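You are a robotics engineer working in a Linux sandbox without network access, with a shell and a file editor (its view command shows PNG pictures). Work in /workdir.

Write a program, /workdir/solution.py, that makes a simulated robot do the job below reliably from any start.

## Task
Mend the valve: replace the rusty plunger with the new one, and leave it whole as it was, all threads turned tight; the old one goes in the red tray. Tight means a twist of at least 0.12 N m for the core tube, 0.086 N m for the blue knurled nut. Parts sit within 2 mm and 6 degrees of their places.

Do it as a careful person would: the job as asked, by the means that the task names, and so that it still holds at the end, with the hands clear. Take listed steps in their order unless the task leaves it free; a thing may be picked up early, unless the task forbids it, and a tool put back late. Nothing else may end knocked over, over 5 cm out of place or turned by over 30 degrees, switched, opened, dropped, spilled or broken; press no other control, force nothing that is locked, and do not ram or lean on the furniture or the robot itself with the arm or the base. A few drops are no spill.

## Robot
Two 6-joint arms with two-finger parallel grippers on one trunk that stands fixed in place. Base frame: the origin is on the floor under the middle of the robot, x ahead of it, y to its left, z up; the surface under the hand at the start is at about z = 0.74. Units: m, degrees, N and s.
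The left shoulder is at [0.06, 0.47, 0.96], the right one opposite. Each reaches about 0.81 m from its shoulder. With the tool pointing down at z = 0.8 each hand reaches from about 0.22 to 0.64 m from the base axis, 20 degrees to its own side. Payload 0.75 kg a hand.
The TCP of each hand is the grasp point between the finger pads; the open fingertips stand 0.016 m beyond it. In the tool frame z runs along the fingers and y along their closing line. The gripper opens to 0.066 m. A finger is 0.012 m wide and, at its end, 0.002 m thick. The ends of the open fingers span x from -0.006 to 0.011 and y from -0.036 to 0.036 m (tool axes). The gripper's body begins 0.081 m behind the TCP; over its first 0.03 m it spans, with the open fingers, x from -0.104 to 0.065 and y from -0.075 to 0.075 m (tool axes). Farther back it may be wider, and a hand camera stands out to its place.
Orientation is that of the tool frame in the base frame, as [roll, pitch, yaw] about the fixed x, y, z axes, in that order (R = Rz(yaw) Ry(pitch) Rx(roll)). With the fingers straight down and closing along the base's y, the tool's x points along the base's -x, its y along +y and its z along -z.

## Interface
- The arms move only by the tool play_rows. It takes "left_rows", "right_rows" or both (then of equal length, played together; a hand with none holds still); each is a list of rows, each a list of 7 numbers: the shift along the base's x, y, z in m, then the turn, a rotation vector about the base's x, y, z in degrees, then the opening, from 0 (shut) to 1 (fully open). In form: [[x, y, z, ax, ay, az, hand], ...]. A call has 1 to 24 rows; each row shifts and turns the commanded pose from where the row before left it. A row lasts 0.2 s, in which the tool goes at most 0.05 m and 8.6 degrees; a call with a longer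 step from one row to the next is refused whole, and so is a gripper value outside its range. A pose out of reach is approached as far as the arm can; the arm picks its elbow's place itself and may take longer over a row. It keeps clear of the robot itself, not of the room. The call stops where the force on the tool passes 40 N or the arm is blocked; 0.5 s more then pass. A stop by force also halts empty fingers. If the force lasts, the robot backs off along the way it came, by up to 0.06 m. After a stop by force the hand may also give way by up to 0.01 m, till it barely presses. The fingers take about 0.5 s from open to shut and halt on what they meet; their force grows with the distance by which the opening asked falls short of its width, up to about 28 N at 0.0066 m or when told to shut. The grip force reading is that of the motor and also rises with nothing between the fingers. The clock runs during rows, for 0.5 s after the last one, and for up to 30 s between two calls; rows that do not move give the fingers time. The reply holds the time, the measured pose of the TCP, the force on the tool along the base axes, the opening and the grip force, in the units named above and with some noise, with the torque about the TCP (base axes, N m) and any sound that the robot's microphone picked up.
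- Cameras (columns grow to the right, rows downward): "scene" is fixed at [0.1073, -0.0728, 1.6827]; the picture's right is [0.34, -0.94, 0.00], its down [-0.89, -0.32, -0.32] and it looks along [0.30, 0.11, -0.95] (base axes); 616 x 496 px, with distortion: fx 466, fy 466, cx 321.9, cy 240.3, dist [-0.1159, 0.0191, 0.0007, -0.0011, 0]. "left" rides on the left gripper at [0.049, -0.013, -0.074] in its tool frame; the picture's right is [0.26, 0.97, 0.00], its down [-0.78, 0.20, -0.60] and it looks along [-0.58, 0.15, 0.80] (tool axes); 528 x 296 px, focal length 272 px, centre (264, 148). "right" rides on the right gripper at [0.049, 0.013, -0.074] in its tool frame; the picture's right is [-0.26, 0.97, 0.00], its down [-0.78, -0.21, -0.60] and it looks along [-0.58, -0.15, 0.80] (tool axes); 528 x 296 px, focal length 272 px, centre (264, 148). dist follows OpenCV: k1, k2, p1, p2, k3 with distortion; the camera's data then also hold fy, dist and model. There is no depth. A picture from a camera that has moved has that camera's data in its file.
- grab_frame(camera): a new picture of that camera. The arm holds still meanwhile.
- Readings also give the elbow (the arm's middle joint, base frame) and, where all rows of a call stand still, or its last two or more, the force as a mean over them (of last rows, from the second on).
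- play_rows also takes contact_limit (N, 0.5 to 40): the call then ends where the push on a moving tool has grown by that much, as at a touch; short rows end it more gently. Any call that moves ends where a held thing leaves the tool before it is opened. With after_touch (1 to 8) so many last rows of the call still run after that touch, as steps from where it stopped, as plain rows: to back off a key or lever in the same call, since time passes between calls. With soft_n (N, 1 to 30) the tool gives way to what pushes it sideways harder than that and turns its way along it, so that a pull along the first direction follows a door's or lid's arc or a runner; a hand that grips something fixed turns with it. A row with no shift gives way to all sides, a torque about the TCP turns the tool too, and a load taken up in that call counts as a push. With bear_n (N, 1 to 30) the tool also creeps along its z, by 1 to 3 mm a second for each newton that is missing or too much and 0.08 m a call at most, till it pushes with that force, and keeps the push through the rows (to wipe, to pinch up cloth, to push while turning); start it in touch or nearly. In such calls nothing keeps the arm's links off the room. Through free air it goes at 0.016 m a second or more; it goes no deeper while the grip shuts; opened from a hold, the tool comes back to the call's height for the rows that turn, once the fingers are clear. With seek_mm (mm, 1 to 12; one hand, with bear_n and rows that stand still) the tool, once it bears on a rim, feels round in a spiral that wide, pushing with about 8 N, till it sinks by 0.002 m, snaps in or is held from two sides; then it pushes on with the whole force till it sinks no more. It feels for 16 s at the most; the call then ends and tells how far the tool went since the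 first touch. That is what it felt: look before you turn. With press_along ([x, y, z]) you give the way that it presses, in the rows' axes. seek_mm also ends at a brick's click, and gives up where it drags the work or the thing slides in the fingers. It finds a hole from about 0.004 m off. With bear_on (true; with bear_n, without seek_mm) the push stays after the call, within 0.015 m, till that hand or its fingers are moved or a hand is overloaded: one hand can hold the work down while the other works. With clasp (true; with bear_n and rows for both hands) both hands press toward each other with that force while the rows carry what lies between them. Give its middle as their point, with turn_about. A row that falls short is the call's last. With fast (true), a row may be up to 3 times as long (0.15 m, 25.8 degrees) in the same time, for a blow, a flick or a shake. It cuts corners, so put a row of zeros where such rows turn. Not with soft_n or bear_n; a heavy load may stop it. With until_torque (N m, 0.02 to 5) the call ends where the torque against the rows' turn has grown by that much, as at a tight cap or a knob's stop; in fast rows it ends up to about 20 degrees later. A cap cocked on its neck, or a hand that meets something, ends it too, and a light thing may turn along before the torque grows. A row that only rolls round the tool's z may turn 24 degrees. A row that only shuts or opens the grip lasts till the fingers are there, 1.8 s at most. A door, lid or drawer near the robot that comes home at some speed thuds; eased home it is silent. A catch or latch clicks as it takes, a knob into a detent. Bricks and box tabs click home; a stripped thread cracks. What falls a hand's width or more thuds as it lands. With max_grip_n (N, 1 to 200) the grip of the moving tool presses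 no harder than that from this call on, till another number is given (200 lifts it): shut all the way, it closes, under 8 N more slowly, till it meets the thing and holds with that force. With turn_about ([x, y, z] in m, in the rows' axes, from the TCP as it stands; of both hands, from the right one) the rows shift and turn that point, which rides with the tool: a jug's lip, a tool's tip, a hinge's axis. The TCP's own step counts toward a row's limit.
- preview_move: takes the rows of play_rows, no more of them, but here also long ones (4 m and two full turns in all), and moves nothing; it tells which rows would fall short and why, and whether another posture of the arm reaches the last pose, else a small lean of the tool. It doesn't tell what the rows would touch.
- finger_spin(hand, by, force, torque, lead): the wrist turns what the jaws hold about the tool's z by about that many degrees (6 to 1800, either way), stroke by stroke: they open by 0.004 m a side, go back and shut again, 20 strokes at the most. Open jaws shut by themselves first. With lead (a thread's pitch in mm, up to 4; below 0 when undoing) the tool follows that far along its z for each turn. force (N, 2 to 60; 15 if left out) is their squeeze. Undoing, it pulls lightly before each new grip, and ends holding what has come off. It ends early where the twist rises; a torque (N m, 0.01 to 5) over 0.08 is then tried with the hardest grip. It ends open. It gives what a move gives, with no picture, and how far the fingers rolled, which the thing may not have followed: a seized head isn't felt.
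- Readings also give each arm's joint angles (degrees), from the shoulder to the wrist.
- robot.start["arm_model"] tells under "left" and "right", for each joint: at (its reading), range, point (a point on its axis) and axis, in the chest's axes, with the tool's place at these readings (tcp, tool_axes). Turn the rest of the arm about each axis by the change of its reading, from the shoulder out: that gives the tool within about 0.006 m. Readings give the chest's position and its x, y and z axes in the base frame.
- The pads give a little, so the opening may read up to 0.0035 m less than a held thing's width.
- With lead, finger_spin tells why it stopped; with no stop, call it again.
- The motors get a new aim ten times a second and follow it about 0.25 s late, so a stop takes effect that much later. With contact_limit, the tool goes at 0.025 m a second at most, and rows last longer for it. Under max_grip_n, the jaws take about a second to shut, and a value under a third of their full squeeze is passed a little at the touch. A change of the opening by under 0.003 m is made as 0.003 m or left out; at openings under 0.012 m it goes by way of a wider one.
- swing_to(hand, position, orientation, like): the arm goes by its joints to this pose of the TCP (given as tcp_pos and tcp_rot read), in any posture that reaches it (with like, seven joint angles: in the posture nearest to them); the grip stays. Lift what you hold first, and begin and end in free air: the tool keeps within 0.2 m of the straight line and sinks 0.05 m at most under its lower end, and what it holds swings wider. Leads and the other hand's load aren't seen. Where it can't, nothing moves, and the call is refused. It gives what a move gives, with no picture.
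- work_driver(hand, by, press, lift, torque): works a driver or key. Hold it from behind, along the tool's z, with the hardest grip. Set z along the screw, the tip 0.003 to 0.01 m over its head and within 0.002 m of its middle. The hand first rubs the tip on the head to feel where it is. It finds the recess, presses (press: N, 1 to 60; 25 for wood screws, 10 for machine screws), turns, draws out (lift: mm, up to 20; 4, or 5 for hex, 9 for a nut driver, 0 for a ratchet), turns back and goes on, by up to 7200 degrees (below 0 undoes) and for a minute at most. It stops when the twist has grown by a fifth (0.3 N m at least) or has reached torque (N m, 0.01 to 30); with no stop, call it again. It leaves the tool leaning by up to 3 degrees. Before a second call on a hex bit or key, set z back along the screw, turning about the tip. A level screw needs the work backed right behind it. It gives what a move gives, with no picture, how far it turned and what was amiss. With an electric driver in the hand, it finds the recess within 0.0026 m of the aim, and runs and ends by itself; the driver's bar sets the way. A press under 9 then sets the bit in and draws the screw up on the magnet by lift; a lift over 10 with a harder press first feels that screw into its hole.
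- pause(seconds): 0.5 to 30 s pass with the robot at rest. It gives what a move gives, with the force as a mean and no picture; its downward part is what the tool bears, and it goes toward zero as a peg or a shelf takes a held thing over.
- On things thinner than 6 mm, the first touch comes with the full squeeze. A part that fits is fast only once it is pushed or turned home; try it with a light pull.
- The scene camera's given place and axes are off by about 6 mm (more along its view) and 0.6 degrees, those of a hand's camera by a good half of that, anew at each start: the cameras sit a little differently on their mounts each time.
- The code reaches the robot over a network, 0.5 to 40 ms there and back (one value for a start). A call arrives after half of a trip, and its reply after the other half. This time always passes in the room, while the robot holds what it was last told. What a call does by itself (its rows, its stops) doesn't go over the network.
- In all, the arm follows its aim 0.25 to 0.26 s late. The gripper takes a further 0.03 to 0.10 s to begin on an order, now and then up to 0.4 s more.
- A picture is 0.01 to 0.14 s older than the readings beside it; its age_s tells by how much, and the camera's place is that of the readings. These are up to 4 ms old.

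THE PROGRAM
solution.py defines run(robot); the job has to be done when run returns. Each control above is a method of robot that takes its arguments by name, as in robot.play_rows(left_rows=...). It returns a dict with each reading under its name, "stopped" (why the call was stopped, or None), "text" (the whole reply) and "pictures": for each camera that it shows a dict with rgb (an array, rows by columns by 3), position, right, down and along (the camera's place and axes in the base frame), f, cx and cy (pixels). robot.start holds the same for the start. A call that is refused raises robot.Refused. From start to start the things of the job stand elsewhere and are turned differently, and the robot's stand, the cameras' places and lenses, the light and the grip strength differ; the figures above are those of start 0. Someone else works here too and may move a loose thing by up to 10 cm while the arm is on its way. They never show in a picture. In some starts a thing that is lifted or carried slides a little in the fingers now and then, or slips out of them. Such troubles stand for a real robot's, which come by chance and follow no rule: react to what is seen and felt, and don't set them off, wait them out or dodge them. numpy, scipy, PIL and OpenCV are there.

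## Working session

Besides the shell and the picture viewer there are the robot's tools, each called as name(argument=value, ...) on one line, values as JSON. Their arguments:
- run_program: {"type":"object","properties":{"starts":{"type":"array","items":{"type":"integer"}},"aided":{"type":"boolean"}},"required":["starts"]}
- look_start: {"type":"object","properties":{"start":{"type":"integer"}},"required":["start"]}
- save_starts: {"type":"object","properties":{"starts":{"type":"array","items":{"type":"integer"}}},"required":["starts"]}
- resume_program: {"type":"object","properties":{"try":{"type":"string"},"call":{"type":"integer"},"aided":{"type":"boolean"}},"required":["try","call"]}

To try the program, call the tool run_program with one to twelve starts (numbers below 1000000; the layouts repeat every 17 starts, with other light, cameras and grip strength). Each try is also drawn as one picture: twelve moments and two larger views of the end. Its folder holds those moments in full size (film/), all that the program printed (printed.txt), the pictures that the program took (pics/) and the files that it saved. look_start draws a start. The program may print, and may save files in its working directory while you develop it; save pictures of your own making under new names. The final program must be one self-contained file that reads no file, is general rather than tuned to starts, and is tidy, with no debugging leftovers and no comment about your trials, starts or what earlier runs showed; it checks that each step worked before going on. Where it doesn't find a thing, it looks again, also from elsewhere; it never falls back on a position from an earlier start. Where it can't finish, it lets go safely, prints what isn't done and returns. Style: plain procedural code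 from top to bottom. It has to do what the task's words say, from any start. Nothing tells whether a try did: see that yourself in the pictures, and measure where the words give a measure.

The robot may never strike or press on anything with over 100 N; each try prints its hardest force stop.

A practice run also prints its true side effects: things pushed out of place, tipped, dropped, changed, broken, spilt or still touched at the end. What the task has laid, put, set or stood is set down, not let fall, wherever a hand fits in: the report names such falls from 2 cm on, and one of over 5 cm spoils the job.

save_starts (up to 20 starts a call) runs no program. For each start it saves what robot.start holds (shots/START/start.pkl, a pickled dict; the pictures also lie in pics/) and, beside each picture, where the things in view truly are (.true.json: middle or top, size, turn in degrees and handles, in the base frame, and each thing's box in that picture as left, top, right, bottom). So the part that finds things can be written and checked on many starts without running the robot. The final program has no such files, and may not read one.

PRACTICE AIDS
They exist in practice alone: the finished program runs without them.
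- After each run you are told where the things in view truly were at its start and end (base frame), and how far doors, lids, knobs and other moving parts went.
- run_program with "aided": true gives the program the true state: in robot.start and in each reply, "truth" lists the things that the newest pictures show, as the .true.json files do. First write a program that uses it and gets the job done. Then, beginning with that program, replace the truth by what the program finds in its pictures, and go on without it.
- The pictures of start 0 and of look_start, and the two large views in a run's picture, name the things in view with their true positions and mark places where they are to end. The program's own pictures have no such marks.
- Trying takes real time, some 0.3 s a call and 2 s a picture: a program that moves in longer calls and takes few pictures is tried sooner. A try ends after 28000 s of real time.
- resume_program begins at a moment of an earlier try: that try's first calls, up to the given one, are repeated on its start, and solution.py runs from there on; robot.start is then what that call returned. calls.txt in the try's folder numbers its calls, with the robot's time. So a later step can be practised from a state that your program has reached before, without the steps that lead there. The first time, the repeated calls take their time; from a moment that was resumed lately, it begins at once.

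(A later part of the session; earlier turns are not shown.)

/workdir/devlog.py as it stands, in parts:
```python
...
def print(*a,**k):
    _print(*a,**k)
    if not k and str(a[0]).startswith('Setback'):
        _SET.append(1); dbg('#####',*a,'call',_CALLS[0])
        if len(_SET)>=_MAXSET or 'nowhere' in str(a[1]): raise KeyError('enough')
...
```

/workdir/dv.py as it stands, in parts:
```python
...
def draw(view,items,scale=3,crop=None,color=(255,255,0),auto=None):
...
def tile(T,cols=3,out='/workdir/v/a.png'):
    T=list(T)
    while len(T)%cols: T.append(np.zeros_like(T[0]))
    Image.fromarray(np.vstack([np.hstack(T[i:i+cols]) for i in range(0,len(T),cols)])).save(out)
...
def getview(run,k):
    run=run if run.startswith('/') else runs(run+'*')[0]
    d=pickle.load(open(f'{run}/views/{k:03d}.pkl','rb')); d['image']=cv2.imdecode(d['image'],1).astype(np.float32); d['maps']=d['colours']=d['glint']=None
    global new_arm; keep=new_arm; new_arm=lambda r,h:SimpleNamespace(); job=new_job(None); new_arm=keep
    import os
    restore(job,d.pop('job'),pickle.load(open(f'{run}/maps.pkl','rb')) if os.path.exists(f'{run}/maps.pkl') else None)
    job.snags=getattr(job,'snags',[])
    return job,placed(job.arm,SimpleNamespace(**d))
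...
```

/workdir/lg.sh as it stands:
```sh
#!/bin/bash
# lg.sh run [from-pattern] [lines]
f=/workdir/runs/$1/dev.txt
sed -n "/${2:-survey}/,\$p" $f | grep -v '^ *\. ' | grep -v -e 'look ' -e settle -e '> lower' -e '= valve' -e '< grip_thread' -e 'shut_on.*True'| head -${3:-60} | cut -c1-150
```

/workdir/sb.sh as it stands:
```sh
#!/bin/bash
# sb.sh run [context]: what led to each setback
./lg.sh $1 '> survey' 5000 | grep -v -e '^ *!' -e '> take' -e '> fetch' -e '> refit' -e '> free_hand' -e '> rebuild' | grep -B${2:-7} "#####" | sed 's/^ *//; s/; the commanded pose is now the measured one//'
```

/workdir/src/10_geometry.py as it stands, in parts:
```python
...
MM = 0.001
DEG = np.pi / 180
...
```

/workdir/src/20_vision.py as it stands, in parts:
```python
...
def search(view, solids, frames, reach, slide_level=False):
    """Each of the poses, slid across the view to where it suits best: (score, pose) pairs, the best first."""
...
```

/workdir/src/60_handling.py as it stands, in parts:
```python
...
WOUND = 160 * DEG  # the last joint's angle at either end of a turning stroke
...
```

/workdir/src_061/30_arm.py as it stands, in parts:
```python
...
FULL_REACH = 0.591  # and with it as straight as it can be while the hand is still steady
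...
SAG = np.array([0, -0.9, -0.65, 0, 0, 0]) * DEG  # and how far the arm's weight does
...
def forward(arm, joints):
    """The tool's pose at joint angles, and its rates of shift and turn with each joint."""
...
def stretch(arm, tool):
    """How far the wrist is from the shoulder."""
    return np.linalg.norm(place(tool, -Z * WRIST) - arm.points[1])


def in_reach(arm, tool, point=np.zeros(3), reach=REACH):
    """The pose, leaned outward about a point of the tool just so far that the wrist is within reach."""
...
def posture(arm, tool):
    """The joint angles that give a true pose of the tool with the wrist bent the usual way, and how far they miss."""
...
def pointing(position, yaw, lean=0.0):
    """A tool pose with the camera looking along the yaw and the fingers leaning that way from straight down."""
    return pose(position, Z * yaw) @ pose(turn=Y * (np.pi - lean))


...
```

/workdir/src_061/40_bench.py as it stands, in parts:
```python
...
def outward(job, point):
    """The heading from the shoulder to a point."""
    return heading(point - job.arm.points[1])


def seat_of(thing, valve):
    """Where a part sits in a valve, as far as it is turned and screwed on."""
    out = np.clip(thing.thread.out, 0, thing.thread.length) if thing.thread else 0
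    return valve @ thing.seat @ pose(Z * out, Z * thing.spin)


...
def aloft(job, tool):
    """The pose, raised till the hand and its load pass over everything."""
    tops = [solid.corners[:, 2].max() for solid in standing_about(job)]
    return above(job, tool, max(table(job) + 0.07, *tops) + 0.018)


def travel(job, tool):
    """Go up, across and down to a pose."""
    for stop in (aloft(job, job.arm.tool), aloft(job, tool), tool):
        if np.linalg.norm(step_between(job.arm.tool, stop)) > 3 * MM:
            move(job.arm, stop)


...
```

run_program(starts=[179,196,213,26,148,158,160,180], aided=true)

```text
start 179: the program ran to its end; ended at 2048 s after 1438 calls; force stops 0; side effects: none; picture: runs/065_start179/film.png
truly, at the start (base frame, m): new plunger middle [0.358, 0.055, 0.763], turned -42.0 degrees; black coil middle [0.425, 0.001, 0.834], turned -90.0 degrees; core tube middle [0.425, 0.005, 0.83], turned -90.0 degrees; blue knurled nut middle [0.425, 0.005, 0.86], turned -90.0 degrees; reject tray top [0.508, -0.123, 0.744], turned 121.0 degrees; plunger holder middle [0.395, -0.185, 0.75], turned -90.0 degrees; red tray middle [0.508, -0.123, 0.752], turned 121.0 degrees; red lead middle [0.333, -0.461, 0.745]; valve leaflet middle [0.74, -0.074, 0.873], turned -83.0 degrees; blue lead middle [0.363, -0.473, 0.746]
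truly, at the end (base frame, m): black coil middle [0.425, 0.002, 0.834], turned -90.0 degrees; core tube middle [0.425, 0.005, 0.83], turned 58.0 degrees; blue knurled nut middle [0.425, 0.005, 0.86], turned 66.0 degrees; rusty plunger middle [0.498, -0.103, 0.767], turned -131.0 degrees; reject tray top [0.508, -0.123, 0.744], turned 121.0 degrees; red lead middle [0.333, -0.461, 0.745]; blue lead middle [0.363, -0.473, 0.746]; plunger holder middle [0.395, -0.185, 0.75], turned -90.0 degrees; blue plug middle [0.386, -0.523, 0.747], turned -90.0 degrees; red plug middle [0.386, -0.569, 0.747], turned -90.0 degrees; red tray middle [0.508, -0.123, 0.752], turned 121.0 degrees
Setback: induced drop of nut in park/is_clear
Setback: induced drop of core tube in unscrew/draw_up
Setback: the core tube is not where it was
The valve is mended.

start 196: the program ran to its end; ended at 2177 s after 1524 calls; force stops 1, the hardest at 40 N; side effects: none; picture: runs/065_start196/film.png
truly, at the start (base frame, m): new plunger middle [0.358, 0.055, 0.763], turned -42.0 degrees; black coil middle [0.425, 0.001, 0.834], turned -90.0 degrees; core tube middle [0.425, 0.005, 0.83], turned -90.0 degrees; blue knurled nut middle [0.425, 0.005, 0.86], turned -90.0 degrees; reject tray top [0.508, -0.123, 0.744], turned 121.0 degrees; plunger holder middle [0.395, -0.185, 0.75], turned -90.0 degrees; red tray middle [0.508, -0.123, 0.752], turned 121.0 degrees; red lead middle [0.333, -0.461, 0.745]; blue lead middle [0.363, -0.473, 0.746]; blue plug middle [0.386, -0.523, 0.747], turned -90.0 degrees; valve leaflet middle [0.74, -0.074, 0.873], turned -83.0 degrees
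truly, at the end (base frame, m): black coil middle [0.425, 0.002, 0.834], turned -90.0 degrees; core tube middle [0.425, 0.005, 0.83], turned -88.0 degrees; blue knurled nut middle [0.425, 0.005, 0.86], turned 12.0 degrees; rusty plunger middle [0.5, -0.104, 0.767], turned -132.0 degrees; reject tray top [0.508, -0.123, 0.744], turned 121.0 degrees; red lead middle [0.333, -0.461, 0.745]; blue lead middle [0.363, -0.473, 0.746]; plunger holder middle [0.395, -0.185, 0.75], turned -90.0 degrees; blue plug middle [0.386, -0.523, 0.747], turned -90.0 degrees; red plug middle [0.386, -0.569, 0.747], turned -90.0 degrees; red tray middle [0.508, -0.123, 0.752], turned 121.0 degrees
Setback: induced drop of nut in park/is_clear
Setback: induced drop of core tube in unscrew/draw_up
Setback: the fingers didn't get a proper grip on the core tube
Setback: stopped in row 4 (left hand): the held thing left the tool; the commanded pose is now the measured one
Setback: stopped in row 13 (left hand): the force on the tool passed its limit at 40 N (the readings are from after the stop); the commanded pose is now the measured one
Setback: the core tube met something on its way down
Setback: the spring isn't in its place
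The valve is mended.

start 213: the program ran to its end; ended at 1904 s after 1415 calls; force stops 0; side effects: none; picture: runs/065_start213/film.png
truly, at the start (base frame, m): new plunger middle [0.358, 0.055, 0.763], turned -42.0 degrees; black coil middle [0.425, 0.001, 0.834], turned -90.0 degrees; core tube middle [0.425, 0.005, 0.83], turned -90.0 degrees; blue knurled nut middle [0.425, 0.005, 0.86], turned -90.0 degrees; reject tray top [0.508, -0.123, 0.744], turned 121.0 degrees; plunger holder middle [0.395, -0.185, 0.75], turned -90.0 degrees; red tray middle [0.508, -0.123, 0.752], turned 121.0 degrees
truly, at the end (base frame, m): black coil middle [0.425, 0.001, 0.834], turned -90.0 degrees; core tube middle [0.425, 0.005, 0.83], turned 117.0 degrees; blue knurled nut middle [0.425, 0.005, 0.86], turned -127.0 degrees; rusty plunger middle [0.5, -0.106, 0.767], turned -44.0 degrees; reject tray top [0.508, -0.123, 0.744], turned 121.0 degrees; red lead middle [0.333, -0.461, 0.745]; blue lead middle [0.363, -0.473, 0.746]; plunger holder middle [0.395, -0.185, 0.75], turned -90.0 degrees; blue plug middle [0.386, -0.523, 0.747], turned -90.0 degrees; red plug middle [0.386, -0.569, 0.747], turned -90.0 degrees; red tray middle [0.508, -0.123, 0.752], turned 121.0 degrees
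Setback: induced drop of core tube in unscrew/draw_up
Setback: stopped in row 4 (left hand): the arm was blocked (hand on something outside); the commanded pose is now the measured one
Setback: induced drop of nut in fetch/take
Setback: the nut has slid in the fingers
The valve is mended.

start 26: the program ran to its end; ended at 832 s after 501 calls; force stops 0; side effects: none; picture: runs/065_start26/film.png
truly, at the start (base frame, m): new plunger middle [0.358, 0.055, 0.763], turned -42.0 degrees; black coil middle [0.425, 0.001, 0.834], turned -90.0 degrees; core tube middle [0.425, 0.005, 0.83], turned -90.0 degrees; blue knurled nut middle [0.425, 0.005, 0.86], turned -90.0 degrees; reject tray top [0.508, -0.123, 0.744], turned 121.0 degrees; plunger holder middle [0.395, -0.185, 0.75], turned -90.0 degrees; red tray middle [0.508, -0.123, 0.752], turned 121.0 degrees; red lead middle [0.333, -0.461, 0.745]; blue lead middle [0.363, -0.473, 0.746]
truly, at the end (base frame, m): black coil middle [0.327, 0.109, 0.76], turned -60.0 degrees; core tube middle [0.42, 0.023, 0.845], turned 17.0 degrees; blue knurled nut middle [0.408, 0.14, 0.747], turned -136.0 degrees; rusty plunger middle [0.425, 0.006, 0.805], turned -47.0 degrees; reject tray top [0.508, -0.123, 0.744], turned 121.0 degrees; plunger holder middle [0.395, -0.185, 0.75], turned -90.0 degrees; red tray middle [0.508, -0.123, 0.752], turned 121.0 degrees; red lead middle [0.333, -0.461, 0.745]; blue lead middle [0.363, -0.473, 0.746]; blue plug middle [0.386, -0.523, 0.747], turned -90.0 degrees; red plug middle [0.386, -0.569, 0.747], turned -90.0 degrees
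Setback: stopped in row 3 (left hand): the held thing left the tool; the commanded pose is now the measured one
Setback: induced drop of core tube in unscrew/draw_up
Setback: the core tube is nowhere to be seen

start 148: the program ran to its end; ended at 1583 s after 1161 calls; force stops 0; side effects: none; picture: runs/065_start148/film.png
truly, at the start (base frame, m): new plunger middle [0.358, 0.293, 0.747], turned -89.0 degrees; black coil middle [0.425, 0.251, 0.834], turned -90.0 degrees; core tube middle [0.425, 0.255, 0.83], turned -90.0 degrees; blue knurled nut middle [0.425, 0.255, 0.86], turned -90.0 degrees; reject tray top [0.491, 0.087, 0.744], turned 96.0 degrees; red plug middle [0.386, -0.319, 0.747], turned -90.0 degrees; blue plug middle [0.386, -0.273, 0.747], turned -90.0 degrees; blue lead middle [0.363, -0.223, 0.746]; red lead middle [0.333, -0.211, 0.745]; wiring chart middle [0.734, -0.345, 0.873], turned -90.0 degrees; plunger holder middle [0.395, 0.065, 0.75], turned -90.0 degrees; red tray middle [0.491, 0.087, 0.752], turned 96.0 degrees
truly, at the end (base frame, m): black coil middle [0.425, 0.251, 0.834], turned -87.0 degrees; core tube middle [0.425, 0.255, 0.83], turned -30.0 degrees; blue knurled nut middle [0.425, 0.255, 0.86], turned -54.0 degrees; rusty plunger middle [0.493, 0.085, 0.767], turned -30.0 degrees; reject tray top [0.491, 0.087, 0.744], turned 96.0 degrees; red plug middle [0.386, -0.319, 0.747], turned -90.0 degrees; blue plug middle [0.386, -0.273, 0.747], turned -90.0 degrees; blue lead middle [0.363, -0.223, 0.746]; red lead middle [0.333, -0.211, 0.745]
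Setback: induced drop of core tube in unscrew/draw_up
Setback: the spring is not where it was
The valve is mended.

start 158: the program ran to its end; ended at 587 s after 293 calls; force stops 0; side effects: none; picture: runs/065_start158/film.png
truly, at the start (base frame, m): new plunger middle [0.349, 0.132, 0.771], turned 76.0 degrees; black coil middle [0.37, 0.16, 0.834], turned -45.0 degrees; core tube middle [0.368, 0.163, 0.83], turned -45.0 degrees; blue knurled nut middle [0.368, 0.163, 0.86], turned -45.0 degrees; reject tray top [0.53, 0.074, 0.744], turned 128.0 degrees; plunger holder middle [0.481, 0.007, 0.75], turned -45.0 degrees; valve leaflet middle [0.558, 0.388, 0.873], turned -31.0 degrees; red tray middle [0.53, 0.074, 0.752], turned 128.0 degrees
truly, at the end (base frame, m): new plunger middle [0.349, 0.132, 0.771], turned 76.0 degrees; black coil middle [0.37, 0.16, 0.834], turned -45.0 degrees; core tube middle [0.368, 0.163, 0.83], turned -45.0 degrees; blue knurled nut middle [0.42, 0.176, 0.752], turned -147.0 degrees; reject tray top [0.53, 0.074, 0.744], turned 128.0 degrees; plunger holder middle [0.481, 0.007, 0.75], turned -45.0 degrees; red tray middle [0.53, 0.074, 0.752], turned 128.0 degrees; red lead middle [0.632, -0.232, 0.745]; blue lead middle [0.662, -0.219, 0.746]; blue plug middle [0.714, -0.238, 0.747], turned -45.0 degrees; red plug middle [0.746, -0.27, 0.747], turned -45.0 degrees
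Setback: induced drop of nut in park/is_clear
Setback: the nut is nowhere to be seen

start 160: the program ran to its end; ended at 1478 s after 1088 calls; force stops 0; side effects: none; picture: runs/065_start160/film.png
truly, at the start (base frame, m): new plunger middle [0.236, -0.053, 0.763], turned 177.0 degrees; black coil middle [0.375, 0.051, 0.834], turned -90.0 degrees; core tube middle [0.375, 0.055, 0.83], turned -90.0 degrees; blue knurled nut middle [0.375, 0.055, 0.86], turned -90.0 degrees; reject tray top [0.459, -0.047, 0.744], turned 59.0 degrees; plunger holder middle [0.345, -0.135, 0.75], turned -90.0 degrees; red tray middle [0.459, -0.047, 0.752], turned 59.0 degrees; valve leaflet middle [0.697, -0.052, 0.873], turned -92.0 degrees; red lead middle [0.283, -0.411, 0.745]
truly, at the end (base frame, m): black coil middle [0.375, 0.051, 0.834], turned -90.0 degrees; core tube middle [0.375, 0.055, 0.83], turned -5.0 degrees; blue knurled nut middle [0.375, 0.055, 0.86], turned -48.0 degrees; rusty plunger middle [0.462, -0.05, 0.767], turned -90.0 degrees; reject tray top [0.459, -0.047, 0.744], turned 59.0 degrees; red lead middle [0.283, -0.411, 0.745]; blue lead middle [0.313, -0.423, 0.746]; blue plug middle [0.336, -0.473, 0.747], turned -90.0 degrees; red plug middle [0.336, -0.519, 0.747], turned -90.0 degrees; plunger holder middle [0.345, -0.135, 0.75], turned -90.0 degrees
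The valve is mended.

start 180: the program ran to its end; ended at 1666 s after 1178 calls; force stops 0; side effects: none; picture: runs/065_start180/film.png
truly, at the start (base frame, m): new plunger middle [0.277, 0.113, 0.763], turned 133.0 degrees; black coil middle [0.425, 0.151, 0.834], turned -90.0 degrees; core tube middle [0.425, 0.155, 0.83], turned -90.0 degrees; blue knurled nut middle [0.425, 0.155, 0.86], turned -90.0 degrees; reject tray top [0.504, 0.019, 0.744], turned -129.0 degrees; plunger holder middle [0.395, -0.035, 0.75], turned -90.0 degrees; red tray middle [0.504, 0.019, 0.752], turned -129.0 degrees; red lead middle [0.333, -0.311, 0.745]; blue lead middle [0.363, -0.323, 0.746]; blue plug middle [0.386, -0.373, 0.747], turned -90.0 degrees; valve leaflet middle [0.739, 0.078, 0.873], turned -87.0 degrees
truly, at the end (base frame, m): black coil middle [0.425, 0.151, 0.834], turned -90.0 degrees; core tube middle [0.425, 0.155, 0.83], turned -72.0 degrees; blue knurled nut middle [0.425, 0.155, 0.86], turned -77.0 degrees; red lead middle [0.333, -0.311, 0.745]; blue lead middle [0.363, -0.323, 0.746]; blue plug middle [0.386, -0.373, 0.747], turned -90.0 degrees; red plug middle [0.386, -0.419, 0.747], turned -90.0 degrees; plunger holder middle [0.395, -0.035, 0.75], turned -90.0 degrees
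Setback: induced drop of nut in park/is_clear
Setback: induced drop of core tube in unscrew/draw_up
The valve is mended.
```

```bash
cd /workdir && for s in 26 158; do echo == $s; ./lg.sh 065_start$s '##### Setback: induced' 45 | sed 's/^ *//' ; grep -h -A12 '> on_valve' runs/065_start$s/dev.txt | grep look; done
```

```text
== 26
##### Setback: induced drop of core tube in unscrew/draw_up call 369
> free_hand  call 369
> strip  call 373
> in_valve core tube 0.5 call 373
= match fit 0.22 m0.00 n155 <[412.7  -4.5 799.4] z[  0   0 100] y-143>
= match fit 0.27 m0.00 n168 <[412.4  -3.7 799.9] z[  0   0 100] y-164>
= match fit 0.23 m0.00 n156 <[412.1  -5.9 800.6] z[  0   0 100] y-112>
< in_valve False
> hunt core tube call 384
> recognise core tube call 397
= leads core tube -> fit 0.34 m0.12 n116 <[644.  -91.8 761.4] z[-25  94 -24] y-75> | fit 0.17 m0.09 n116 <[175.2 -56.3 761.5] z[  9 -97 -24] y95
> examine core tube call 397
= leads core tube -> fit 0.24 m0.03 n423 <[643.4 -89.8 739.5] z[  0   0 100] y11> | fit 0.22 m0.02 n512 <[636.1 -43.7 740.3] z[  0   0 100] y1
= convincing fit 0.24 m0.03 n423 <[643.4 -89.8 739.5] z[  0   0 100] y11> 0.39 -> False
< examine False
> examine core tube call 409
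= leads core tube -> fit 0.18 m0.08 n57 <[172.8  18.1 739.8] z[  0   0 100] y18> | fit 0.15 m0.06 n84 <[ 178.1 -218.8  761.5] z[-72 -65 -24] y
= convincing fit 0.18 m0.08 n57 <[172.8  18.1 739.8] z[  0   0 100] y18> 0.39 -> False
< examine False
< recognise False
> in_valve core tube 0.5 call 418
= match fit 0.21 m0.00 n154 <[413.4  -4.9 799.9] z[  1   0 100] y-153>
= match fit 0.27 m0.00 n167 <[412.3  -3.7 799.9] z[  0  -1 100] y-162>
= match fit 0.20 m0.00 n156 <[411.8  -5.9 800.6] z[  0   0 100] y-119>
< in_valve False
> on_valve core tube call 428
= perch core tube -> fit 0.32 m0.31 n421 <[412.8  13.2 831.6] z[-21 -89 -41] y72>
< on_valve False
> recognise core tube call 452
= leads core tube -> fit 0.20 m0.10 n87 <[251.6 284.5 761.4] z[ 97  11 -24] y-174> | fit 0.17 m0.07 n142 <[694.9 278.9 761.5] z[ 96 -15 -23] y17
> examine core tube call 452
= leads core tube -> fit 0.21 m0.03 n133 <[311.8 328.4 761.6] z[ -3 -97 -23] y88>
= convincing fit 0.21 m0.03 n133 <[311.8 328.4 761.6] z[ -3 -97 -23] y88> 0.39 -> False
< examine False
> examine core tube call 455
= leads core tube -> 
< examine False
< recognise False
> recognise core tube call 468
= leads core tube -> 
< recognise False
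> recognise core tube call 480
= leads core tube -> fit 0.17 m0.06 n115 <[189.6 184.2 761.6] z[-95  22 -23] y-13> | fit 0.15 m0.04 n385 <[174.1 -26.  739.9] z[  0   0 100] y19
< recognise False
> recognise core tube call 493
      look 49 call 432
      look 50 call 435
      look 51 call 438
== 158
##### Setback: induced drop of nut in park/is_clear call 147
> free_hand  call 147
> strip  call 151
> in_valve nut 0.5 call 151
= match fit 0.19 m0.00 n115 <[357.6 160.2 863.2] z[  0   0 100] y136>
= match fit 0.19 m0.00 n110 <[356.5 160.6 860.5] z[  0   0 100] y134>
= match fit 0.18 m0.00 n110 <[356.7 160.4 861.1] z[  0   0 100] y136>
< in_valve False
> hunt nut call 162
> recognise nut call 175
= leads nut -> fit 0.36 m0.29 n190 <[410.3 172.8 752.2] z[   0    0 -100] y179> | fit 0.11 m-0.00 n33 <[140.8 188.5 739.4] z[  0   0 100] y-1> |
> examine nut call 175
= leads nut -> fit 0.34 m0.24 n250 <[410.8 173.9 752.9] z[   0    0 -100] y-176> | fit 0.10 m-0.05 n48 <[150.1 214.  739.4] z[  0   0 100] y2>
= convincing fit 0.34 m0.24 n250 <[410.8 173.9 752.9] z[   0    0 -100] y-176> 0.39 -> False
< examine False
< recognise False
> recognise nut call 202
= leads nut -> fit 0.48 m0.30 n187 <[409.8 170.9 739.2] z[  0   0 100] y1> | fit 0.04 m-0.03 n19 <[113.1 210.7 753.4] z[ 22 -98   0] y-87> | fit
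> examine nut call 202
= leads nut -> fit 0.32 m0.22 n250 <[410.5 173.7 752.7] z[   0    0 -100] y168>
= convincing fit 0.32 m0.22 n250 <[410.5 173.7 752.7] z[   0    0 -100] y168> 0.39 -> False
< examine False
< recognise False
> in_valve nut 0.5 call 216
= match fit 0.18 m0.00 n111 <[357.8 159.9 861.7] z[  0   0 100] y134>
= match fit 0.22 m0.00 n111 <[356.6 160.8 860.4] z[  0   0 100] y135>
= match fit 0.18 m0.00 n111 <[356.7 160.5 862.3] z[  0   0 100] y134>
< in_valve False
> on_valve nut call 227
= perch nut -> fit 0.26 m0.06 n192 <[363.2 175.3 850.2] z[-70  71  -7] y-79>
< on_valve False
> recognise nut call 250
= leads nut -> fit 0.43 m0.37 n66 <[408.5 165.9 753.4] z[22 98  0] y-105> | fit 0.19 m-0.15 n191 <[582.7 284.9 753.6] z[-33 -94   0] y-122>
> examine nut call 250
= leads nut -> fit 0.34 m0.24 n243 <[410.5 173.9 752.9] z[   0    0 -100] y-170>
= convincing fit 0.34 m0.24 n243 <[410.5 173.9 752.9] z[   0    0 -100] y-170> 0.39 -> False
< examine False
< recognise False
> recognise nut call 280
= leads nut -> fit 0.08 m-0.02 n246 <[183.  295.3 739.5] z[  0   0 100] y-2> | fit 0.06 m-0.03 n196 <[137.6 331.7 739.2] z[  0   0 100] y3> | fi
< recognise False
> recognise nut call 293
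= leads nut -> fit 0.23 m-0.12 n85 <[702.8 -57.9 739.4] z[  0   0 100] y1>
< recognise False
< hunt False
      look 44 call 231
      look 45 call 234
      look 46 call 237
```

```bash
cd /workdir && for s in 196 213; do echo == $s; ./sb.sh 065_start$s 9 | cut -c1-140; done
```

```text
== 196
> grip_thread nut -2.793 call 106
> grip_thread nut -2.793 call 125
> grip_thread nut -2.793 call 139
> grip_thread nut -2.793 call 153
= comes_off  -> False
> grip_thread nut -2.793 call 172
= comes_off  -> True
> draw_up <[412.2  -6.8 878.4] z[   4   -6 -100] y-75> 0.0145 call 190
> park  call 192
##### Setback: induced drop of nut in park/is_clear call 195
--
> grip_thread core tube -2.793 call 376
= match fit 0.82 m0.00 n227 <[412.   -5.1 793.1] z[  1   0 100] y-165>
> grip_thread core tube -2.793 call 386
= match fit 0.84 m0.00 n227 <[411.8  -5.1 794.7] z[  1   0 100] y-105>
= comes_off  -> False
> grip_thread core tube -2.793 call 407
= match fit 0.84 m0.00 n206 <[412.   -5.1 795.2] z[  1   0 100] y-106>
= comes_off  -> True
> draw_up <[412.1  -5.3 821.6] z[   2   -1 -100] y-75> 0.045 call 434
##### Setback: induced drop of core tube in unscrew/draw_up call 437
--
> strip  call 445
> in_valve core tube 0.5 call 445
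= match fit 0.70 m0.00 n90 <[412.   -5.5 795.5] z[  0   0 100] y-104>
< in_valve True
> unscrew core tube call 450
> grip_thread core tube -2.793 call 450
< lower -0.0001045
= match fit 0.81 m0.00 n275 <[411.5  -5.2 796.5] z[  1   0 100] y-45>
= shut_on core tube 0.036 -> False
##### Setback: the fingers didn't get a proper grip on the core tube call 501
##### Setback: stopped in row 4 (left hand): the held thing left the tool call 502
> strip  call 505
> unscrew core tube call 505
> grip_thread core tube -2.793 call 505
< lower -0.003158
= match fit 0.82 m0.00 n274 <[411.6  -4.9 796.1] z[  1   0 100] y-2>
= comes_off  -> False
> grip_thread core tube -2.793 call 539
= match fit 0.83 m0.00 n213 <[412.1  -5.5 796.2] z[  1   0 100] y-0>
##### Setback: stopped in row 13 (left hand): the force on the tool passed its limit at 40 N (the readings are from after the stop); the com
--
< lower 0.0003227
= match fit 0.82 m0.00 n256 <[411.9  -5.3 796.4] z[  1   0 100] y32>
= comes_off  -> True
> draw_up <[412.1  -5.3 821.5] z[   2   -2 -100] y2> 0.045 call 603
> park  call 621
= hold core tube True <[ 0.5 -0.5 25. ] z[   2    1 -100] y-30> chg [ 1.3  0.1 -0.2 -0.3  0.1  0. ]
= is_clear <[292.2 119.3 735.7] z[  0   0 100] y150> -> True
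> put_down <[292.2 119.3 735.7] z[  0   0 100] y150> call 625
< lower 0.02004
##### Setback: the core tube met something on its way down call 631
--
> put_down <[282.2  69.3 735.7] z[  0   0 100] y120> call 636
< lower 0.008249
= convincing fit 0.60 m0.56 n149 <[282.   65.3 736. ] z[  0   1 100] y119> 0.26 -> True
> strip  call 656
> in_valve spring 0.4 call 656
= match fit 0.20 m0.00 n28 <[412.7  -5.4 814.8] z[  0   0 100] y89>
= match fit 0.36 m0.00 n38 <[410.9  -6.4 814.3] z[  0   0 100] y90>
= match fit 0.24 m0.00 n42 <[411.4  -6.4 815. ] z[  0   0 100] y89>
< in_valve False
##### Setback: the spring isn't in its place call 672
== 213
> grip_thread core tube -2.793 call 289
= match fit 0.74 m0.00 n292 <[412.6  -5.  796. ] z[  0   0 100] y-165>
> grip_thread core tube -2.793 call 309
= match fit 0.77 m0.00 n277 <[412.5  -5.2 797.5] z[  0   0 100] y-166>
= comes_off  -> False
> grip_thread core tube -2.793 call 330
= match fit 0.78 m0.00 n281 <[412.7  -5.  799.5] z[  0   0 100] y-107>
= comes_off  -> True
> draw_up <[412.   -6.2 831.2] z[   2   -2 -100] y-75> 0.045 call 353
##### Setback: induced drop of core tube in unscrew/draw_up call 356
< lower 0.07421
> strip  call 365
> in_valve core tube 0.5 call 365
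= match fit 0.77 m0.00 n119 <[411.8  -5.  798. ] z[  0   0 100] y-53>
< in_valve True
> unscrew core tube call 371
> grip_thread core tube -2.793 call 371
##### Setback: stopped in row 4 (left hand): the arm was blocked (hand on something outside) call 442
--
= match fit 0.69 m0.00 n158 <[412.5  -4.6 813.6] z[  0   0 100] y-91>
= match fit 0.69 m0.00 n158 <[412.5  -4.6 813.6] z[  0   0 100] y-91>
< in_valve True
= best_hold nut 2.793 -> (4.061, <[-0.  0. 19.] z[   0    0 -100] y-120>)
> grasp nut <[-0.  0. 19.] z[   0    0 -100] y-120> call 1039
= convincing fit 0.84 m0.79 n78 <[397.5 129.8 739.3] z[  0   1 100] y-104> 0.26 -> True
= convincing fit 0.87 m0.85 n154 <[397.8 129.6 739.5] z[  0   1 100] y-104> 0.26 -> True
< lower 0.0001844
< grasp <[ 0.6  0.2 18.2] z[  -1    0 -100] y-120>
##### Setback: induced drop of nut in fetch/take call 1062
--
= best_hold nut 2.793 -> (4.08, <[-0.  0. 19.] z[   0    0 -100] y120>)
> grasp nut <[-0.  0. 19.] z[   0    0 -100] y120> call 1094
= convincing fit 0.86 m0.81 n77 <[397.2 130.4 738.9] z[  0   0 100] y9> 0.26 -> True
= convincing fit 0.88 m0.86 n153 <[397.4 129.9 739.3] z[  0   0 100] y9> 0.26 -> True
< lower -6.575e-05
< grasp <[ 0.3  0.6 18.5] z[  -1    0 -100] y120>
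> insert  call 1112
= hold nut True <[ 0.2  0.1 18.6] z[  -2    0 -100] y120> chg [-0.1  0.1  0.1  0.   0.4 -0. ]
= hold nut True <[-3.6  0.1 17.9] z[  -3    0 -100] y120> chg [-3.9  0.  -0.7  0.   0.8  0. ]
##### Setback: the nut has slid in the fingers call 1118
```

```bash
cd /workdir && cat > t91.py <<'EOF'
from dv import *
T=[]
for k in (49,50,51):
    job,v=getview('065_start26',k); print(v.truth.get('core tube'),v.truth.get('plunger spring'),v.truth.get('rusty plunger')); T.append(cv2.resize(draw(v,[],1),None,fx=1,fy=1))
import re
s=open('runs/065_start158/dev.txt').read(); m=re.search(r'> examine nut.*?= leads',s,re.S); ks=[int(k) for k in re.findall(r'look (\d+)',m.group(0))]
for k in ks:
    job,v=getview('065_start158',k); print(k,v.truth.get('blue knurled nut')); T.append(draw(v,[],1))
tile(T,3)
EOF
python t91.py; sed -n '/call 371/,/#####/p' runs/065_start213/dev.txt | sed 's/^ *//' | cut -c1-130 | awk 'NR<30 || NR>66'
```

```text
{'name': 'core tube', 'centre': [0.42, 0.023, 0.845], 'size': [0.036, 0.042, 0.067], 'yaw': 17.0, 'tilt': 31, 'foot_top_z': [0.806, 0.885]} None {'name': 'rusty plunger', 'centre': [0.425, 0.006, 0.805], 'size': [0.014, 0.014, 0.046], 'yaw': -47.0, 'tilt': 4, 'foot_top_z': [0.782, 0.828]}
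{'name': 'core tube', 'centre': [0.42, 0.023, 0.845], 'size': [0.036, 0.042, 0.067], 'yaw': 17.0, 'tilt': 31, 'foot_top_z': [0.806, 0.885]} None {'name': 'rusty plunger', 'centre': [0.425, 0.006, 0.805], 'size': [0.014, 0.014, 0.046], 'yaw': -47.0, 'tilt': 4, 'foot_top_z': [0.782, 0.828]}
{'name': 'core tube', 'centre': [0.42, 0.023, 0.845], 'size': [0.036, 0.042, 0.067], 'yaw': 17.0, 'tilt': 31, 'foot_top_z': [0.806, 0.885]} None {'name': 'rusty plunger', 'centre': [0.425, 0.006, 0.805], 'size': [0.014, 0.014, 0.046], 'yaw': -47.0, 'tilt': 4, 'foot_top_z': [0.782, 0.828]}
31 {'name': 'blue knurled nut', 'centre': [0.42, 0.176, 0.752], 'size': [0.028, 0.028, 0.013], 'yaw': -147.0, 'tilt': 153, 'foot_top_z': [0.739, 0.765]}
32 {'name': 'blue knurled nut', 'centre': [0.42, 0.176, 0.752], 'size': [0.028, 0.028, 0.013], 'yaw': -147.0, 'tilt': 153, 'foot_top_z': [0.739, 0.765]}
33 {'name': 'blue knurled nut', 'centre': [0.42, 0.176, 0.752], 'size': [0.028, 0.028, 0.013], 'yaw': -147.0, 'tilt': 153, 'foot_top_z': [0.739, 0.765]}
look 34 call 371
= valve 0.71 n231 [-0.4  0.1 -0.1  0.   0.   0. ]
= match fit 0.77 m0.00 n119 <[411.8  -5.  798. ] z[  0   0 100] y-53>
< in_valve True
> unscrew core tube call 371
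> grip_thread core tube -2.793 call 371
.  559.1 [421.8   6.4 929.1] tilt [  0.9 -21.9] q6 -45 F [6.1, -7.1, -0.7] Tz 0.03 op 0.0659 0.0  
.  564.4 [ 322.1   59.7 1014.2] tilt [-10.9 -27.9] q6 -168 F [2.7, -3.4, 2.0] Tz 0.0 op 0.0659 0.1  
.  565.5 [ 321.9   59.9 1014. ] tilt [-11. -28.] q6 -169 F [2.8, -4.3, 0.4] Tz 0.05 op 0.0541 0.1  
> lower <[412.3  -5.1 823.7] z[   1   -2 -100] y-33> call 375
.  568.5 [301.2 163.1 998.8] tilt [ 16.8 -15.5] q6 -75 F [-0.7, -0.5, -2.2] Tz 0.02 op 0.0541 0.0  
.  570.6 [ 174.4  118.  1009.5] tilt [ -8.6 -23.5] q6 -51 F [-0.8, -3.3, 0.9] Tz 0.02 op 0.0541 0.1  
.  572.1 [213.7 114.5 997.2] tilt [-13.4 -29.9] q6 -92 F [-1.4, 1.2, 0.6] Tz 0.05 op 0.0541 0.0  
.  573.2 [224.2 119.4 989.7] tilt [-15.1 -28.9] q6 -102 F [-3.1, 2.7, -0.7] Tz 0.07 op 0.0541 0.1  
.  574.5 [243.4 127.3 981.9] tilt [-11.2 -27.1] q6 -101 F [-2.6, 3.5, -0.4] Tz 0.07 op 0.0541 0.1  
.  575.8 [254.3 127.2 976.3] tilt [ -5.3 -26.1] q6 -90 F [-0.4, 0.3, -0.4] Tz 0.04 op 0.0541 0.1  
.  577.1 [252.6 119.7 974.4] tilt [ -3.9 -27.1] q6 -82 F [0.3, -2.7, 0.7] Tz 0.08 op 0.0541 0.2  
.  578.3 [252.6 115.9 976.4] tilt [ -4.8 -28.8] q6 -85 F [-0.6, -0.4, 1.3] Tz 0.03 op 0.0541 0.0  
.  579.4 [261.1 117.2 971.2] tilt [ -4.6 -29.2] q6 -90 F [0.0, 0.0, 0.7] Tz 0.04 op 0.0541 0.1  
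.  580.5 [270.8 121.  964.2] tilt [ -3.5 -28.2] q6 -90 F [-4.6, 3.0, -1.4] Tz 0.09 op 0.0541 0.0  
.  581.8 [281.8 122.9 961. ] tilt [ -0.8 -27.7] q6 -87 F [-2.2, 3.0, -0.6] Tz 0.06 op 0.0541 0.0  
.  583.1 [289.  119.7 960. ] tilt [  1.5 -28.2] q6 -84 F [-2.0, 0.7, 2.1] Tz 0.05 op 0.0541 0.0  
.  584.2 [293.  118.7 955.1] tilt [  1.6 -28.4] q6 -85 F [-1.4, 1.9, 0.1] Tz 0.04 op 0.0541 0.0  
.  585.4 [300.1 119.6 949.7] tilt [  2.7 -28.1] q6 -86 F [-4.1, 3.2, -0.6] Tz 0.06 op 0.0541 0.0  
.  586.5 [309.4 119.4 946. ] tilt [  3.7 -28.3] q6 -86 F [-4.1, 2.7, -0.4] Tz 0.09 op 0.0541 0.0  
.  587.6 [319.4 121.  941.6] tilt [  5.6 -27.9] q6 -86 F [-3.1, 2.2, 0.3] Tz 0.03 op 0.0541 0.0  
.  588.7 [325.4 119.5 939.4] tilt [  7. -28.] q6 -84 F [-2.9, 2.6, 0.3] Tz 0.02 op 0.0541 0.0  
.  589.8 [331.8 119.2 935.5] tilt [  7.7 -28.3] q6 -86 F [-3.8, 2.1, -0.6] Tz 0.02 op 0.0541 0.1  
.  591.0 [340.4 119.2 932.5] tilt [  9.  -28.1] q6 -86 F [-3.6, 3.3, -0.9] Tz 0.04 op 0.0541 0.1  
.  646.7 [595.9  42.8 874.7] tilt [ 47.2 -30.9] q6 115 F [-4.3, 3.0, 3.3] Tz 0.07 op 0.0541 0.1  left hand out of reach, approache
.  647.4 [595.8  40.7 880.1] tilt [ 46.7 -31. ] q6 114 F [-3.6, 3.5, 2.8] Tz -0.04 op 0.0541 0.1  left hand out of reach, approach
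.  649.0 [574.5  80.4 886. ] tilt [49.  -5.8] q6 104 F [-2.4, 3.1, 3.9] Tz -0.09 op 0.0541 0.0  left hand out of reach, approached
.  649.7 [573.4  81.9 885.5] tilt [49.1 -4.3] q6 104 F [-3.4, 3.8, 4.1] Tz -0.1 op 0.0541 0.1  left hand out of reach, approached 
.  650.8 [566.5  75.9 887.1] tilt [48.7 -4.7] q6 104 F [1.5, -1.0, 1.2] Tz -0.02 op 0.0541 0.1  
.  651.5 [564.9  80.5 882.4] tilt [49.5 -2.6] q6 104 F [1.7, -1.5, 0.0] Tz -0.04 op 0.0541 0.0  left hand out of reach, approached
.  652.7 [556.9  78.3 880.1] tilt [50.  -8.6] q6 101 F [4.8, -4.3, -5.0] Tz 0.15 op 0.0541 0.1  
.  654.0 [553.2  79.7 879. ] tilt [51.4 -4. ] q6 103 F [3.5, -3.8, -3.0] Tz 0.01 op 0.0541 0.1  
.  655.5 [556.9  68.3 882.2] tilt [ 46.6 -22.1] q6 94 F [3.4, -3.7, -5.9] Tz 0.02 op 0.0541 0.0  
.  658.0 [553.4 100.  860. ] tilt [54.6 11.1] q6 122 F [-0.1, -1.2, 2.7] Tz -0.02 op 0.0541 0.1  
.  659.2 [575.9  88.9 870.8] tilt [54.1 18.3] q6 100 F [4.5, -6.2, -2.0] Tz -0.03 op 0.0541 0.0 stopped in row 4 (left hand): the 
! lower stopped in row 4 (left hand): the arm was blocked (hand on something outside); the commanded pose is now the measured one
! grip_thread stopped in row 4 (left hand): the arm was blocked (hand on something outside); the commanded pose is now the measure
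! unscrew stopped in row 4 (left hand): the arm was blocked (hand on something outside); the commanded pose is now the measured on
! strip stopped in row 4 (left hand): the arm was blocked (hand on something outside); the commanded pose is now the measured one
##### Setback: stopped in row 4 (left hand): the arm was blocked (hand on something outside); the commanded pose is now the measur
```

View /workdir/v/a.png

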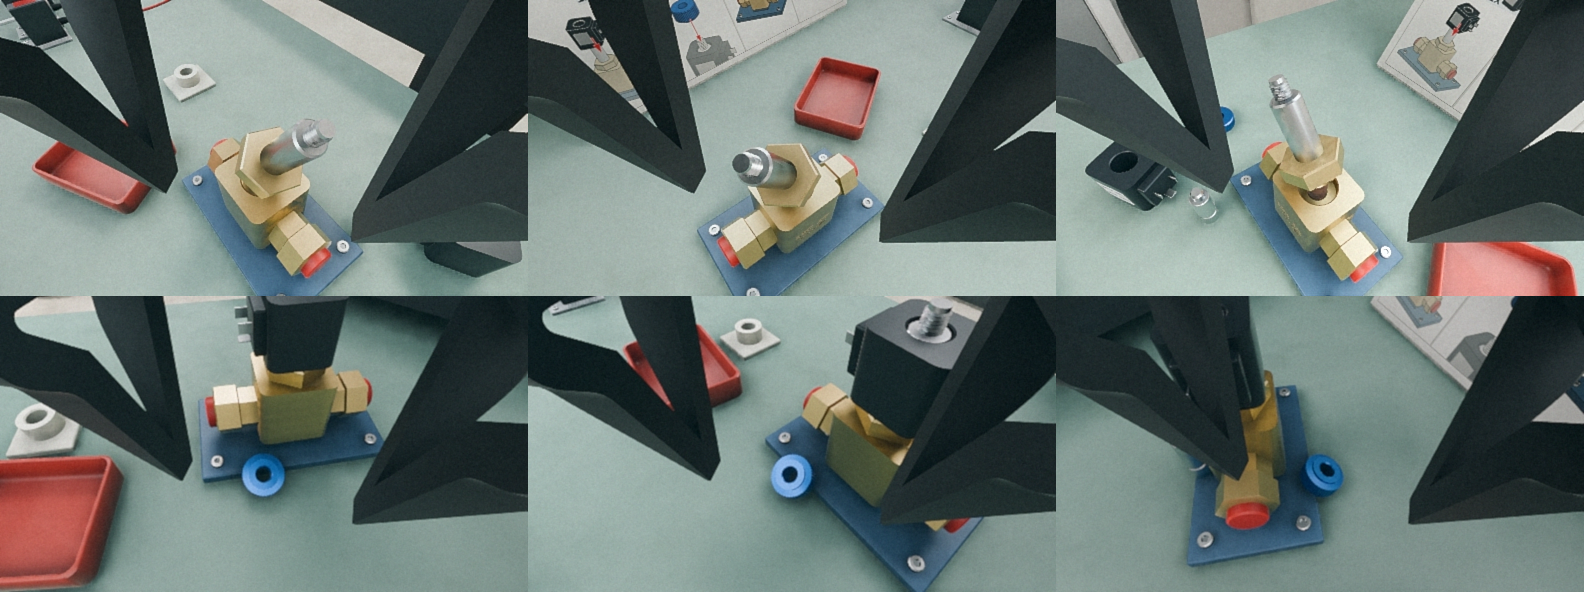

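```bash
cd /workdir && sed -n '/induced drop of core tube in unscrew.draw_up call 356/,/> lower <.412.3/p' runs/065_start213/dev.txt | sed 's/^ *//' | cut -c1-260; sed -n 368,378p runs/065_start213/calls.txt | cut -c1-400
cat > t92.py <<'EOF'
from dv import *
import dv
job,v=getview('065_start213',34); arm=job.arm
print(arm.joints/DEG,arm.aim/DEG,arm.errors/DEG,arm.limits/DEG, stretch(arm,arm.tool))
def drive(a,aims,*x,**k):
    for j in aims: print(j/DEG,forward(a,j)[0][:3,3]*1e3)
    a.aim=aims[-1]; a.joints=a.aim-SAG; a.tool=forward(a,a.joints+a.errors)[0]
dv.drive=drive; dv.learn_aim=lambda a:None
part=job.tube; part.seated=True; frame=seat_of(part,job.valve)
tool=in_reach(arm, pointing(frame[:3, 3] + Z * (part.thread.tip + 16 * MM), outward(job,frame[:3,3])-WOUND), reach=FULL_REACH)
print(tool[:3,3],aloft(job,tool)[:3,3],stretch(arm,aloft(job,tool)),posture(arm,aloft(job,tool)))
travel(job,aloft(job,tool))
EOF
python t92.py
```

```text
##### Setback: induced drop of core tube in unscrew/draw_up call 356
> free_hand  call 356
.  537.6 [412.2  -6.  839.4] tilt [ 0.7 -0.8] q6 160 F [6.1, -9.5, 0.1] Tz -0.09 op 0.0176 25.7  
> lower <[412.2  -6.  763.4] z[   1   -1 -100] y-75> call 357
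.  538.7 [412.3  -6.  839.4] tilt [ 0.7 -1. ] q6 159 F [3.6, -4.4, -0.9] Tz -0.08 op 0.0176 26.2  
.  539.9 [412.3  -6.  839.4] tilt [ 0.8 -1.3] q6 159 F [0.8, -0.5, 3.0] Tz -0.08 op 0.0176 26.2  
.  541.0 [412.3  -6.1 839.3] tilt [ 1.  -1.5] q6 160 F [-5.0, 5.5, 5.9] Tz -0.09 op 0.0176 26.0  
.  542.1 [412.3  -6.1 839.1] tilt [ 1.1 -1.8] q6 159 F [1.8, -2.6, 10.7] Tz -0.09 op 0.0176 25.9  
.  543.2 [412.5  -6.9 837.6] tilt [ 1.3 -2. ] q6 159 F [-2.2, 1.2, 11.0] Tz -0.06 op 0.0176 26.0  
< lower 0.07421
.  544.3 [412.3  -6.8 837.8] tilt [ 1.3 -2. ] q6 159 F [7.8, -11.3, -6.1] Tz -0.05 op 0.0173 26.0  
.  545.6 [414.2  -9.2 849.7] tilt [ 2.  -3.1] q6 160 F [0.9, -2.2, -2.6] Tz -0.03 op 0.0314 0.1  
.  546.8 [418.5 -15.5 889.9] tilt [ 3.5 -5. ] q6 160 F [-0.3, 1.5, -2.3] Tz 0.03 op 0.0314 0.1  
> strip  call 365
> in_valve core tube 0.5 call 365
.  547.9 [419.5 -15.7 892.2] tilt [ 3.6 -5.1] q6 159 F [1.0, -2.4, -1.3] Tz 0.01 op 0.0659 0.0  
.  553.4 [423.9   1.2 921.5] tilt [-0.5 -4. ] q6 39 F [-1.6, 0.9, 0.0] Tz 0.04 op 0.0659 0.0  left hand out of reach, approached as far as the arm can: row 4 (row 4: the arm is stretched; short by 0.002 m and 6.0 degrees)
.  554.8 [424.2   2.2 923.9] tilt [-1.7 -4.8] q6 37 F [0.3, -0.7, -1.6] Tz 0.07 op 0.0659 0.0  
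look 34 call 371
= valve 0.71 n231 [-0.4  0.1 -0.1  0.   0.   0. ]
= match fit 0.77 m0.00 n119 <[411.8  -5.  798. ] z[  0   0 100] y-53>
< in_valve True
> unscrew core tube call 371
> grip_thread core tube -2.793 call 371
.  559.1 [421.8   6.4 929.1] tilt [  0.9 -21.9] q6 -45 F [6.1, -7.1, -0.7] Tz 0.03 op 0.0659 0.0  
.  564.4 [ 322.1   59.7 1014.2] tilt [-10.9 -27.9] q6 -168 F [2.7, -3.4, 2.0] Tz 0.0 op 0.0659 0.1  
.  565.5 [ 321.9   59.9 1014. ] tilt [-11. -28.] q6 -169 F [2.8, -4.3, 0.4] Tz 0.05 op 0.0541 0.1  
> lower <[412.3  -5.1 823.7] z[   1   -2 -100] y-33> call 375
368 553.4 s play_rows
369 554.1 s play_rows
370 554.8 s play_rows
371 554.8 s grab_frame
372 555.8 s play_rows
373 559.1 s play_rows
374 564.4 s play_rows
375 565.5 s play_rows
376 568.5 s play_rows
377 570.6 s play_rows
378 572.1 s play_rows
[50.58 60.43 16.72  0.92 99.39 36.93] [176.13  74.28  25.04 -11.86  91.64 -33.63] [-0.   -0.03  0.02  3.58  0.84 -1.1 ] [[-175.  175.]
 [-104.   70.]
 [   2.  178.]
 [-175.  175.]
 [-105.  126.]
 [-175.  175.]] 0.6051446663002225
[ 0.41 -0.01  0.82] [ 0.41 -0.01  0.9 ] 0.6037778126555293 (array([ 0.93,  1.06,  0.37, -0.  ,  1.7 , -2.79]), np.float64(1.1394684375131775e-06))
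[176.19  49.77  43.34 -11.97  79.05 -39.39] [-530.55  389.94  898.19]
[176.27  49.94  43.39 -12.1   79.   -45.15] [-530.46  390.39  896.35]
[176.35  50.08  43.45 -12.24  78.95 -50.91] [-530.36  390.84  894.59]
[176.44  50.88  42.42 -12.37  79.74 -56.68] [-530.56  391.15  891.95]
[176.52  51.04  42.47 -12.51  79.69 -62.44] [-530.44  391.6   890.12]
[176.61  51.18  42.53 -12.64  79.64 -68.2 ] [-530.33  392.04  888.41]
[176.69  51.22  42.58 -12.77  79.59 -73.96] [-530.35  392.48  887.82]
[176.78  51.26  42.63 -12.91  79.54 -79.72] [-530.37  392.92  887.23]
[176.86  51.31  42.68 -13.04  79.49 -85.48] [-530.4   393.36  886.63]
[176.94  51.51  41.62 -13.17  80.31 -91.24] [-531.32  393.63  890.28]
[177.03  51.55  41.67 -13.31  80.26 -97.01] [-531.35  394.07  889.69]
[ 177.11   51.6    41.71  -13.44   80.22 -102.77] [-531.37  394.5   889.09]
[ 177.2    51.64   41.76  -13.57   80.17 -108.53] [-531.4   394.94  888.5 ]
[ 177.28   51.69   41.8   -13.7    80.13 -114.29] [-531.43  395.38  887.9 ]
[ 177.36   51.73   41.84  -13.84   80.08 -120.05] [-531.46  395.81  887.31]
[ 177.45   51.78   41.88  -13.97   80.04 -125.81] [-531.48  396.25  886.71]
[ 177.53   51.99   40.78  -14.1    80.88 -131.57] [-532.41  396.52  890.51]
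[ 177.62   52.04   40.82  -14.24   80.84 -137.34] [-532.45  396.95  889.92]
[ 177.7    52.09   40.86  -14.37   80.8  -143.1 ] [-532.48  397.39  889.32]
[ 177.78   52.14   40.89  -14.5    80.76 -148.86] [-532.52  397.82  888.73]
[ 177.87   52.19   40.93  -14.63   80.72 -154.62] [-532.55  398.25  888.13]
[ 177.95   52.24   40.96  -14.76   80.68 -160.38] [-532.59  398.68  887.54]
[ 178.03   52.3    40.99  -14.9    80.64 -166.14] [-532.63  399.12  886.95]
[ 178.12   52.35   41.02  -15.03   80.6  -171.9 ] [-532.67  399.55  886.35]
[ 178.2    52.4    41.05  -15.16   80.56 -177.67] [-532.71  399.98  885.76]
[ 178.29   52.62   39.91  -15.29   81.43 -183.43] [-533.66  400.25  889.75]
[ 178.37   52.68   39.93  -15.42   81.4  -189.19] [-533.71  400.68  889.15]
[ 178.45   52.73   39.96  -15.55   81.37 -194.95] [-533.75  401.11  888.56]
[ 178.54   52.79   39.98  -15.68   81.33 -200.71] [-533.8   401.54  887.97]
[ 178.62   52.85   40.    -15.82   81.3  -206.47] [-533.85  401.97  887.37]
[ 178.7    52.91   40.02  -15.95   81.27 -212.23] [-533.91  402.4   886.78]
[ 178.79   52.97   40.04  -16.08   81.24 -218.  ] [-533.96  402.83  886.19]
[ 178.87   53.03   40.06  -16.21   81.21 -223.76] [-534.02  403.26  885.59]
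[ 178.95   53.09   40.08  -16.34   81.18 -229.52] [-534.07  403.69  885.  ]
[ 174.72   42.21   60.86  -19.64   69.83 -227.29] [-496.73  355.29  886.56]
[ 174.72   37.39   69.37  -19.21   66.83 -225.27] [-474.03  360.    886.84]
[ 174.72   32.87   77.16  -18.94   64.05 -223.26] [-450.95  364.24  887.23]
[ 173.5    28.57   84.43  -18.86   61.39 -221.24] [-425.4   357.62  887.52]
[ 171.48   24.52   91.09  -18.84   58.96 -219.23] [-398.55  345.45  887.78]
[ 169.26   20.71   97.19  -18.8    56.78 -217.21] [-371.57  333.31  888.03]
[ 166.79   17.08  102.8   -18.73   54.83 -215.19] [-344.49  321.21  888.3 ]
[ 164.06   13.62  107.95  -18.63   53.08 -213.18] [-317.33  309.14  888.58]
[ 161.02   10.32  112.68  -18.5    51.52 -211.16] [-290.09  297.1   888.89]
[ 157.66    7.18  117.    -18.35   50.13 -209.15] [-262.79  285.11  889.21]
[ 153.94    4.23  120.89  -18.18   48.92 -207.13] [-235.45  273.18  889.56]
[ 149.84    1.48  124.35  -17.98   47.86 -205.11] [-208.08  261.31  889.94]
[ 145.37   -1.01  127.35  -17.78   46.94 -203.1 ] [-180.72  249.53  890.35]
[ 140.52   -3.2   129.87  -17.57   46.14 -201.08] [-153.42  237.84  890.79]
[ 135.35   -5.02  131.88  -17.39   45.44 -199.07] [-126.21  226.24  891.26]
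[ 129.91   -6.42  133.35  -17.23   44.82 -197.05] [-99.14 214.71 891.77]
[ 124.28   -7.33  134.25  -17.11   44.27 -195.03] [-72.23 203.19 892.31]
[ 118.56   -7.71  134.58  -17.02   43.78 -193.02] [-45.47 191.64 892.9 ]
[ 112.84   -7.09  133.5   -16.94   43.37 -191.  ] [-20.62 175.68 895.06]
[ 107.21   -5.82  132.51  -16.84   43.07 -188.99] [  6.42 163.64 893.24]
[ 101.75   -4.63  131.03  -16.67   42.95 -186.97] [ 33.59 151.68 893.97]
[  96.52   -2.98  128.95  -16.4    43.33 -184.95] [ 61.18 140.54 894.64]
[  91.57   -0.93  126.26  -16.     43.76 -182.94] [ 88.59 128.61 895.56]
[  86.93    1.48  122.97  -15.45   44.56 -180.92] [116.19 116.75 896.6 ]
[  82.59    4.22  119.07  -14.74   45.79 -178.91] [143.97 104.99 897.76]
[  78.57    7.27  114.57  -13.88   47.47 -176.89] [171.93  93.37 899.02]
[  74.85   10.59  109.47  -12.91   49.63 -174.87] [200.02  81.91 900.34]
[  71.42   14.21  103.73  -11.87   52.27 -172.86] [228.2   70.61 901.69]
[  68.27   18.12   97.32  -10.78   55.39 -170.84] [256.42  59.49 903.04]
[  65.37   22.36   90.18   -9.69   59.02 -168.83] [284.63  48.53 904.35]
[  62.7    26.99   82.16   -8.63   63.2  -166.81] [312.78  37.72 905.62]
[  60.26   32.15   73.02   -7.6    68.02 -164.79] [340.81  27.05 906.82]
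[  58.03   38.09   62.25   -6.62   73.73 -162.78] [368.67  16.5  907.96]
[  55.96   45.44   48.54   -5.64   80.98 -160.76] [396.26   6.1  908.99]
[  54.23   51.16   37.71   -5.2    83.56 -158.75] [423.5   -4.54 910.31]
```

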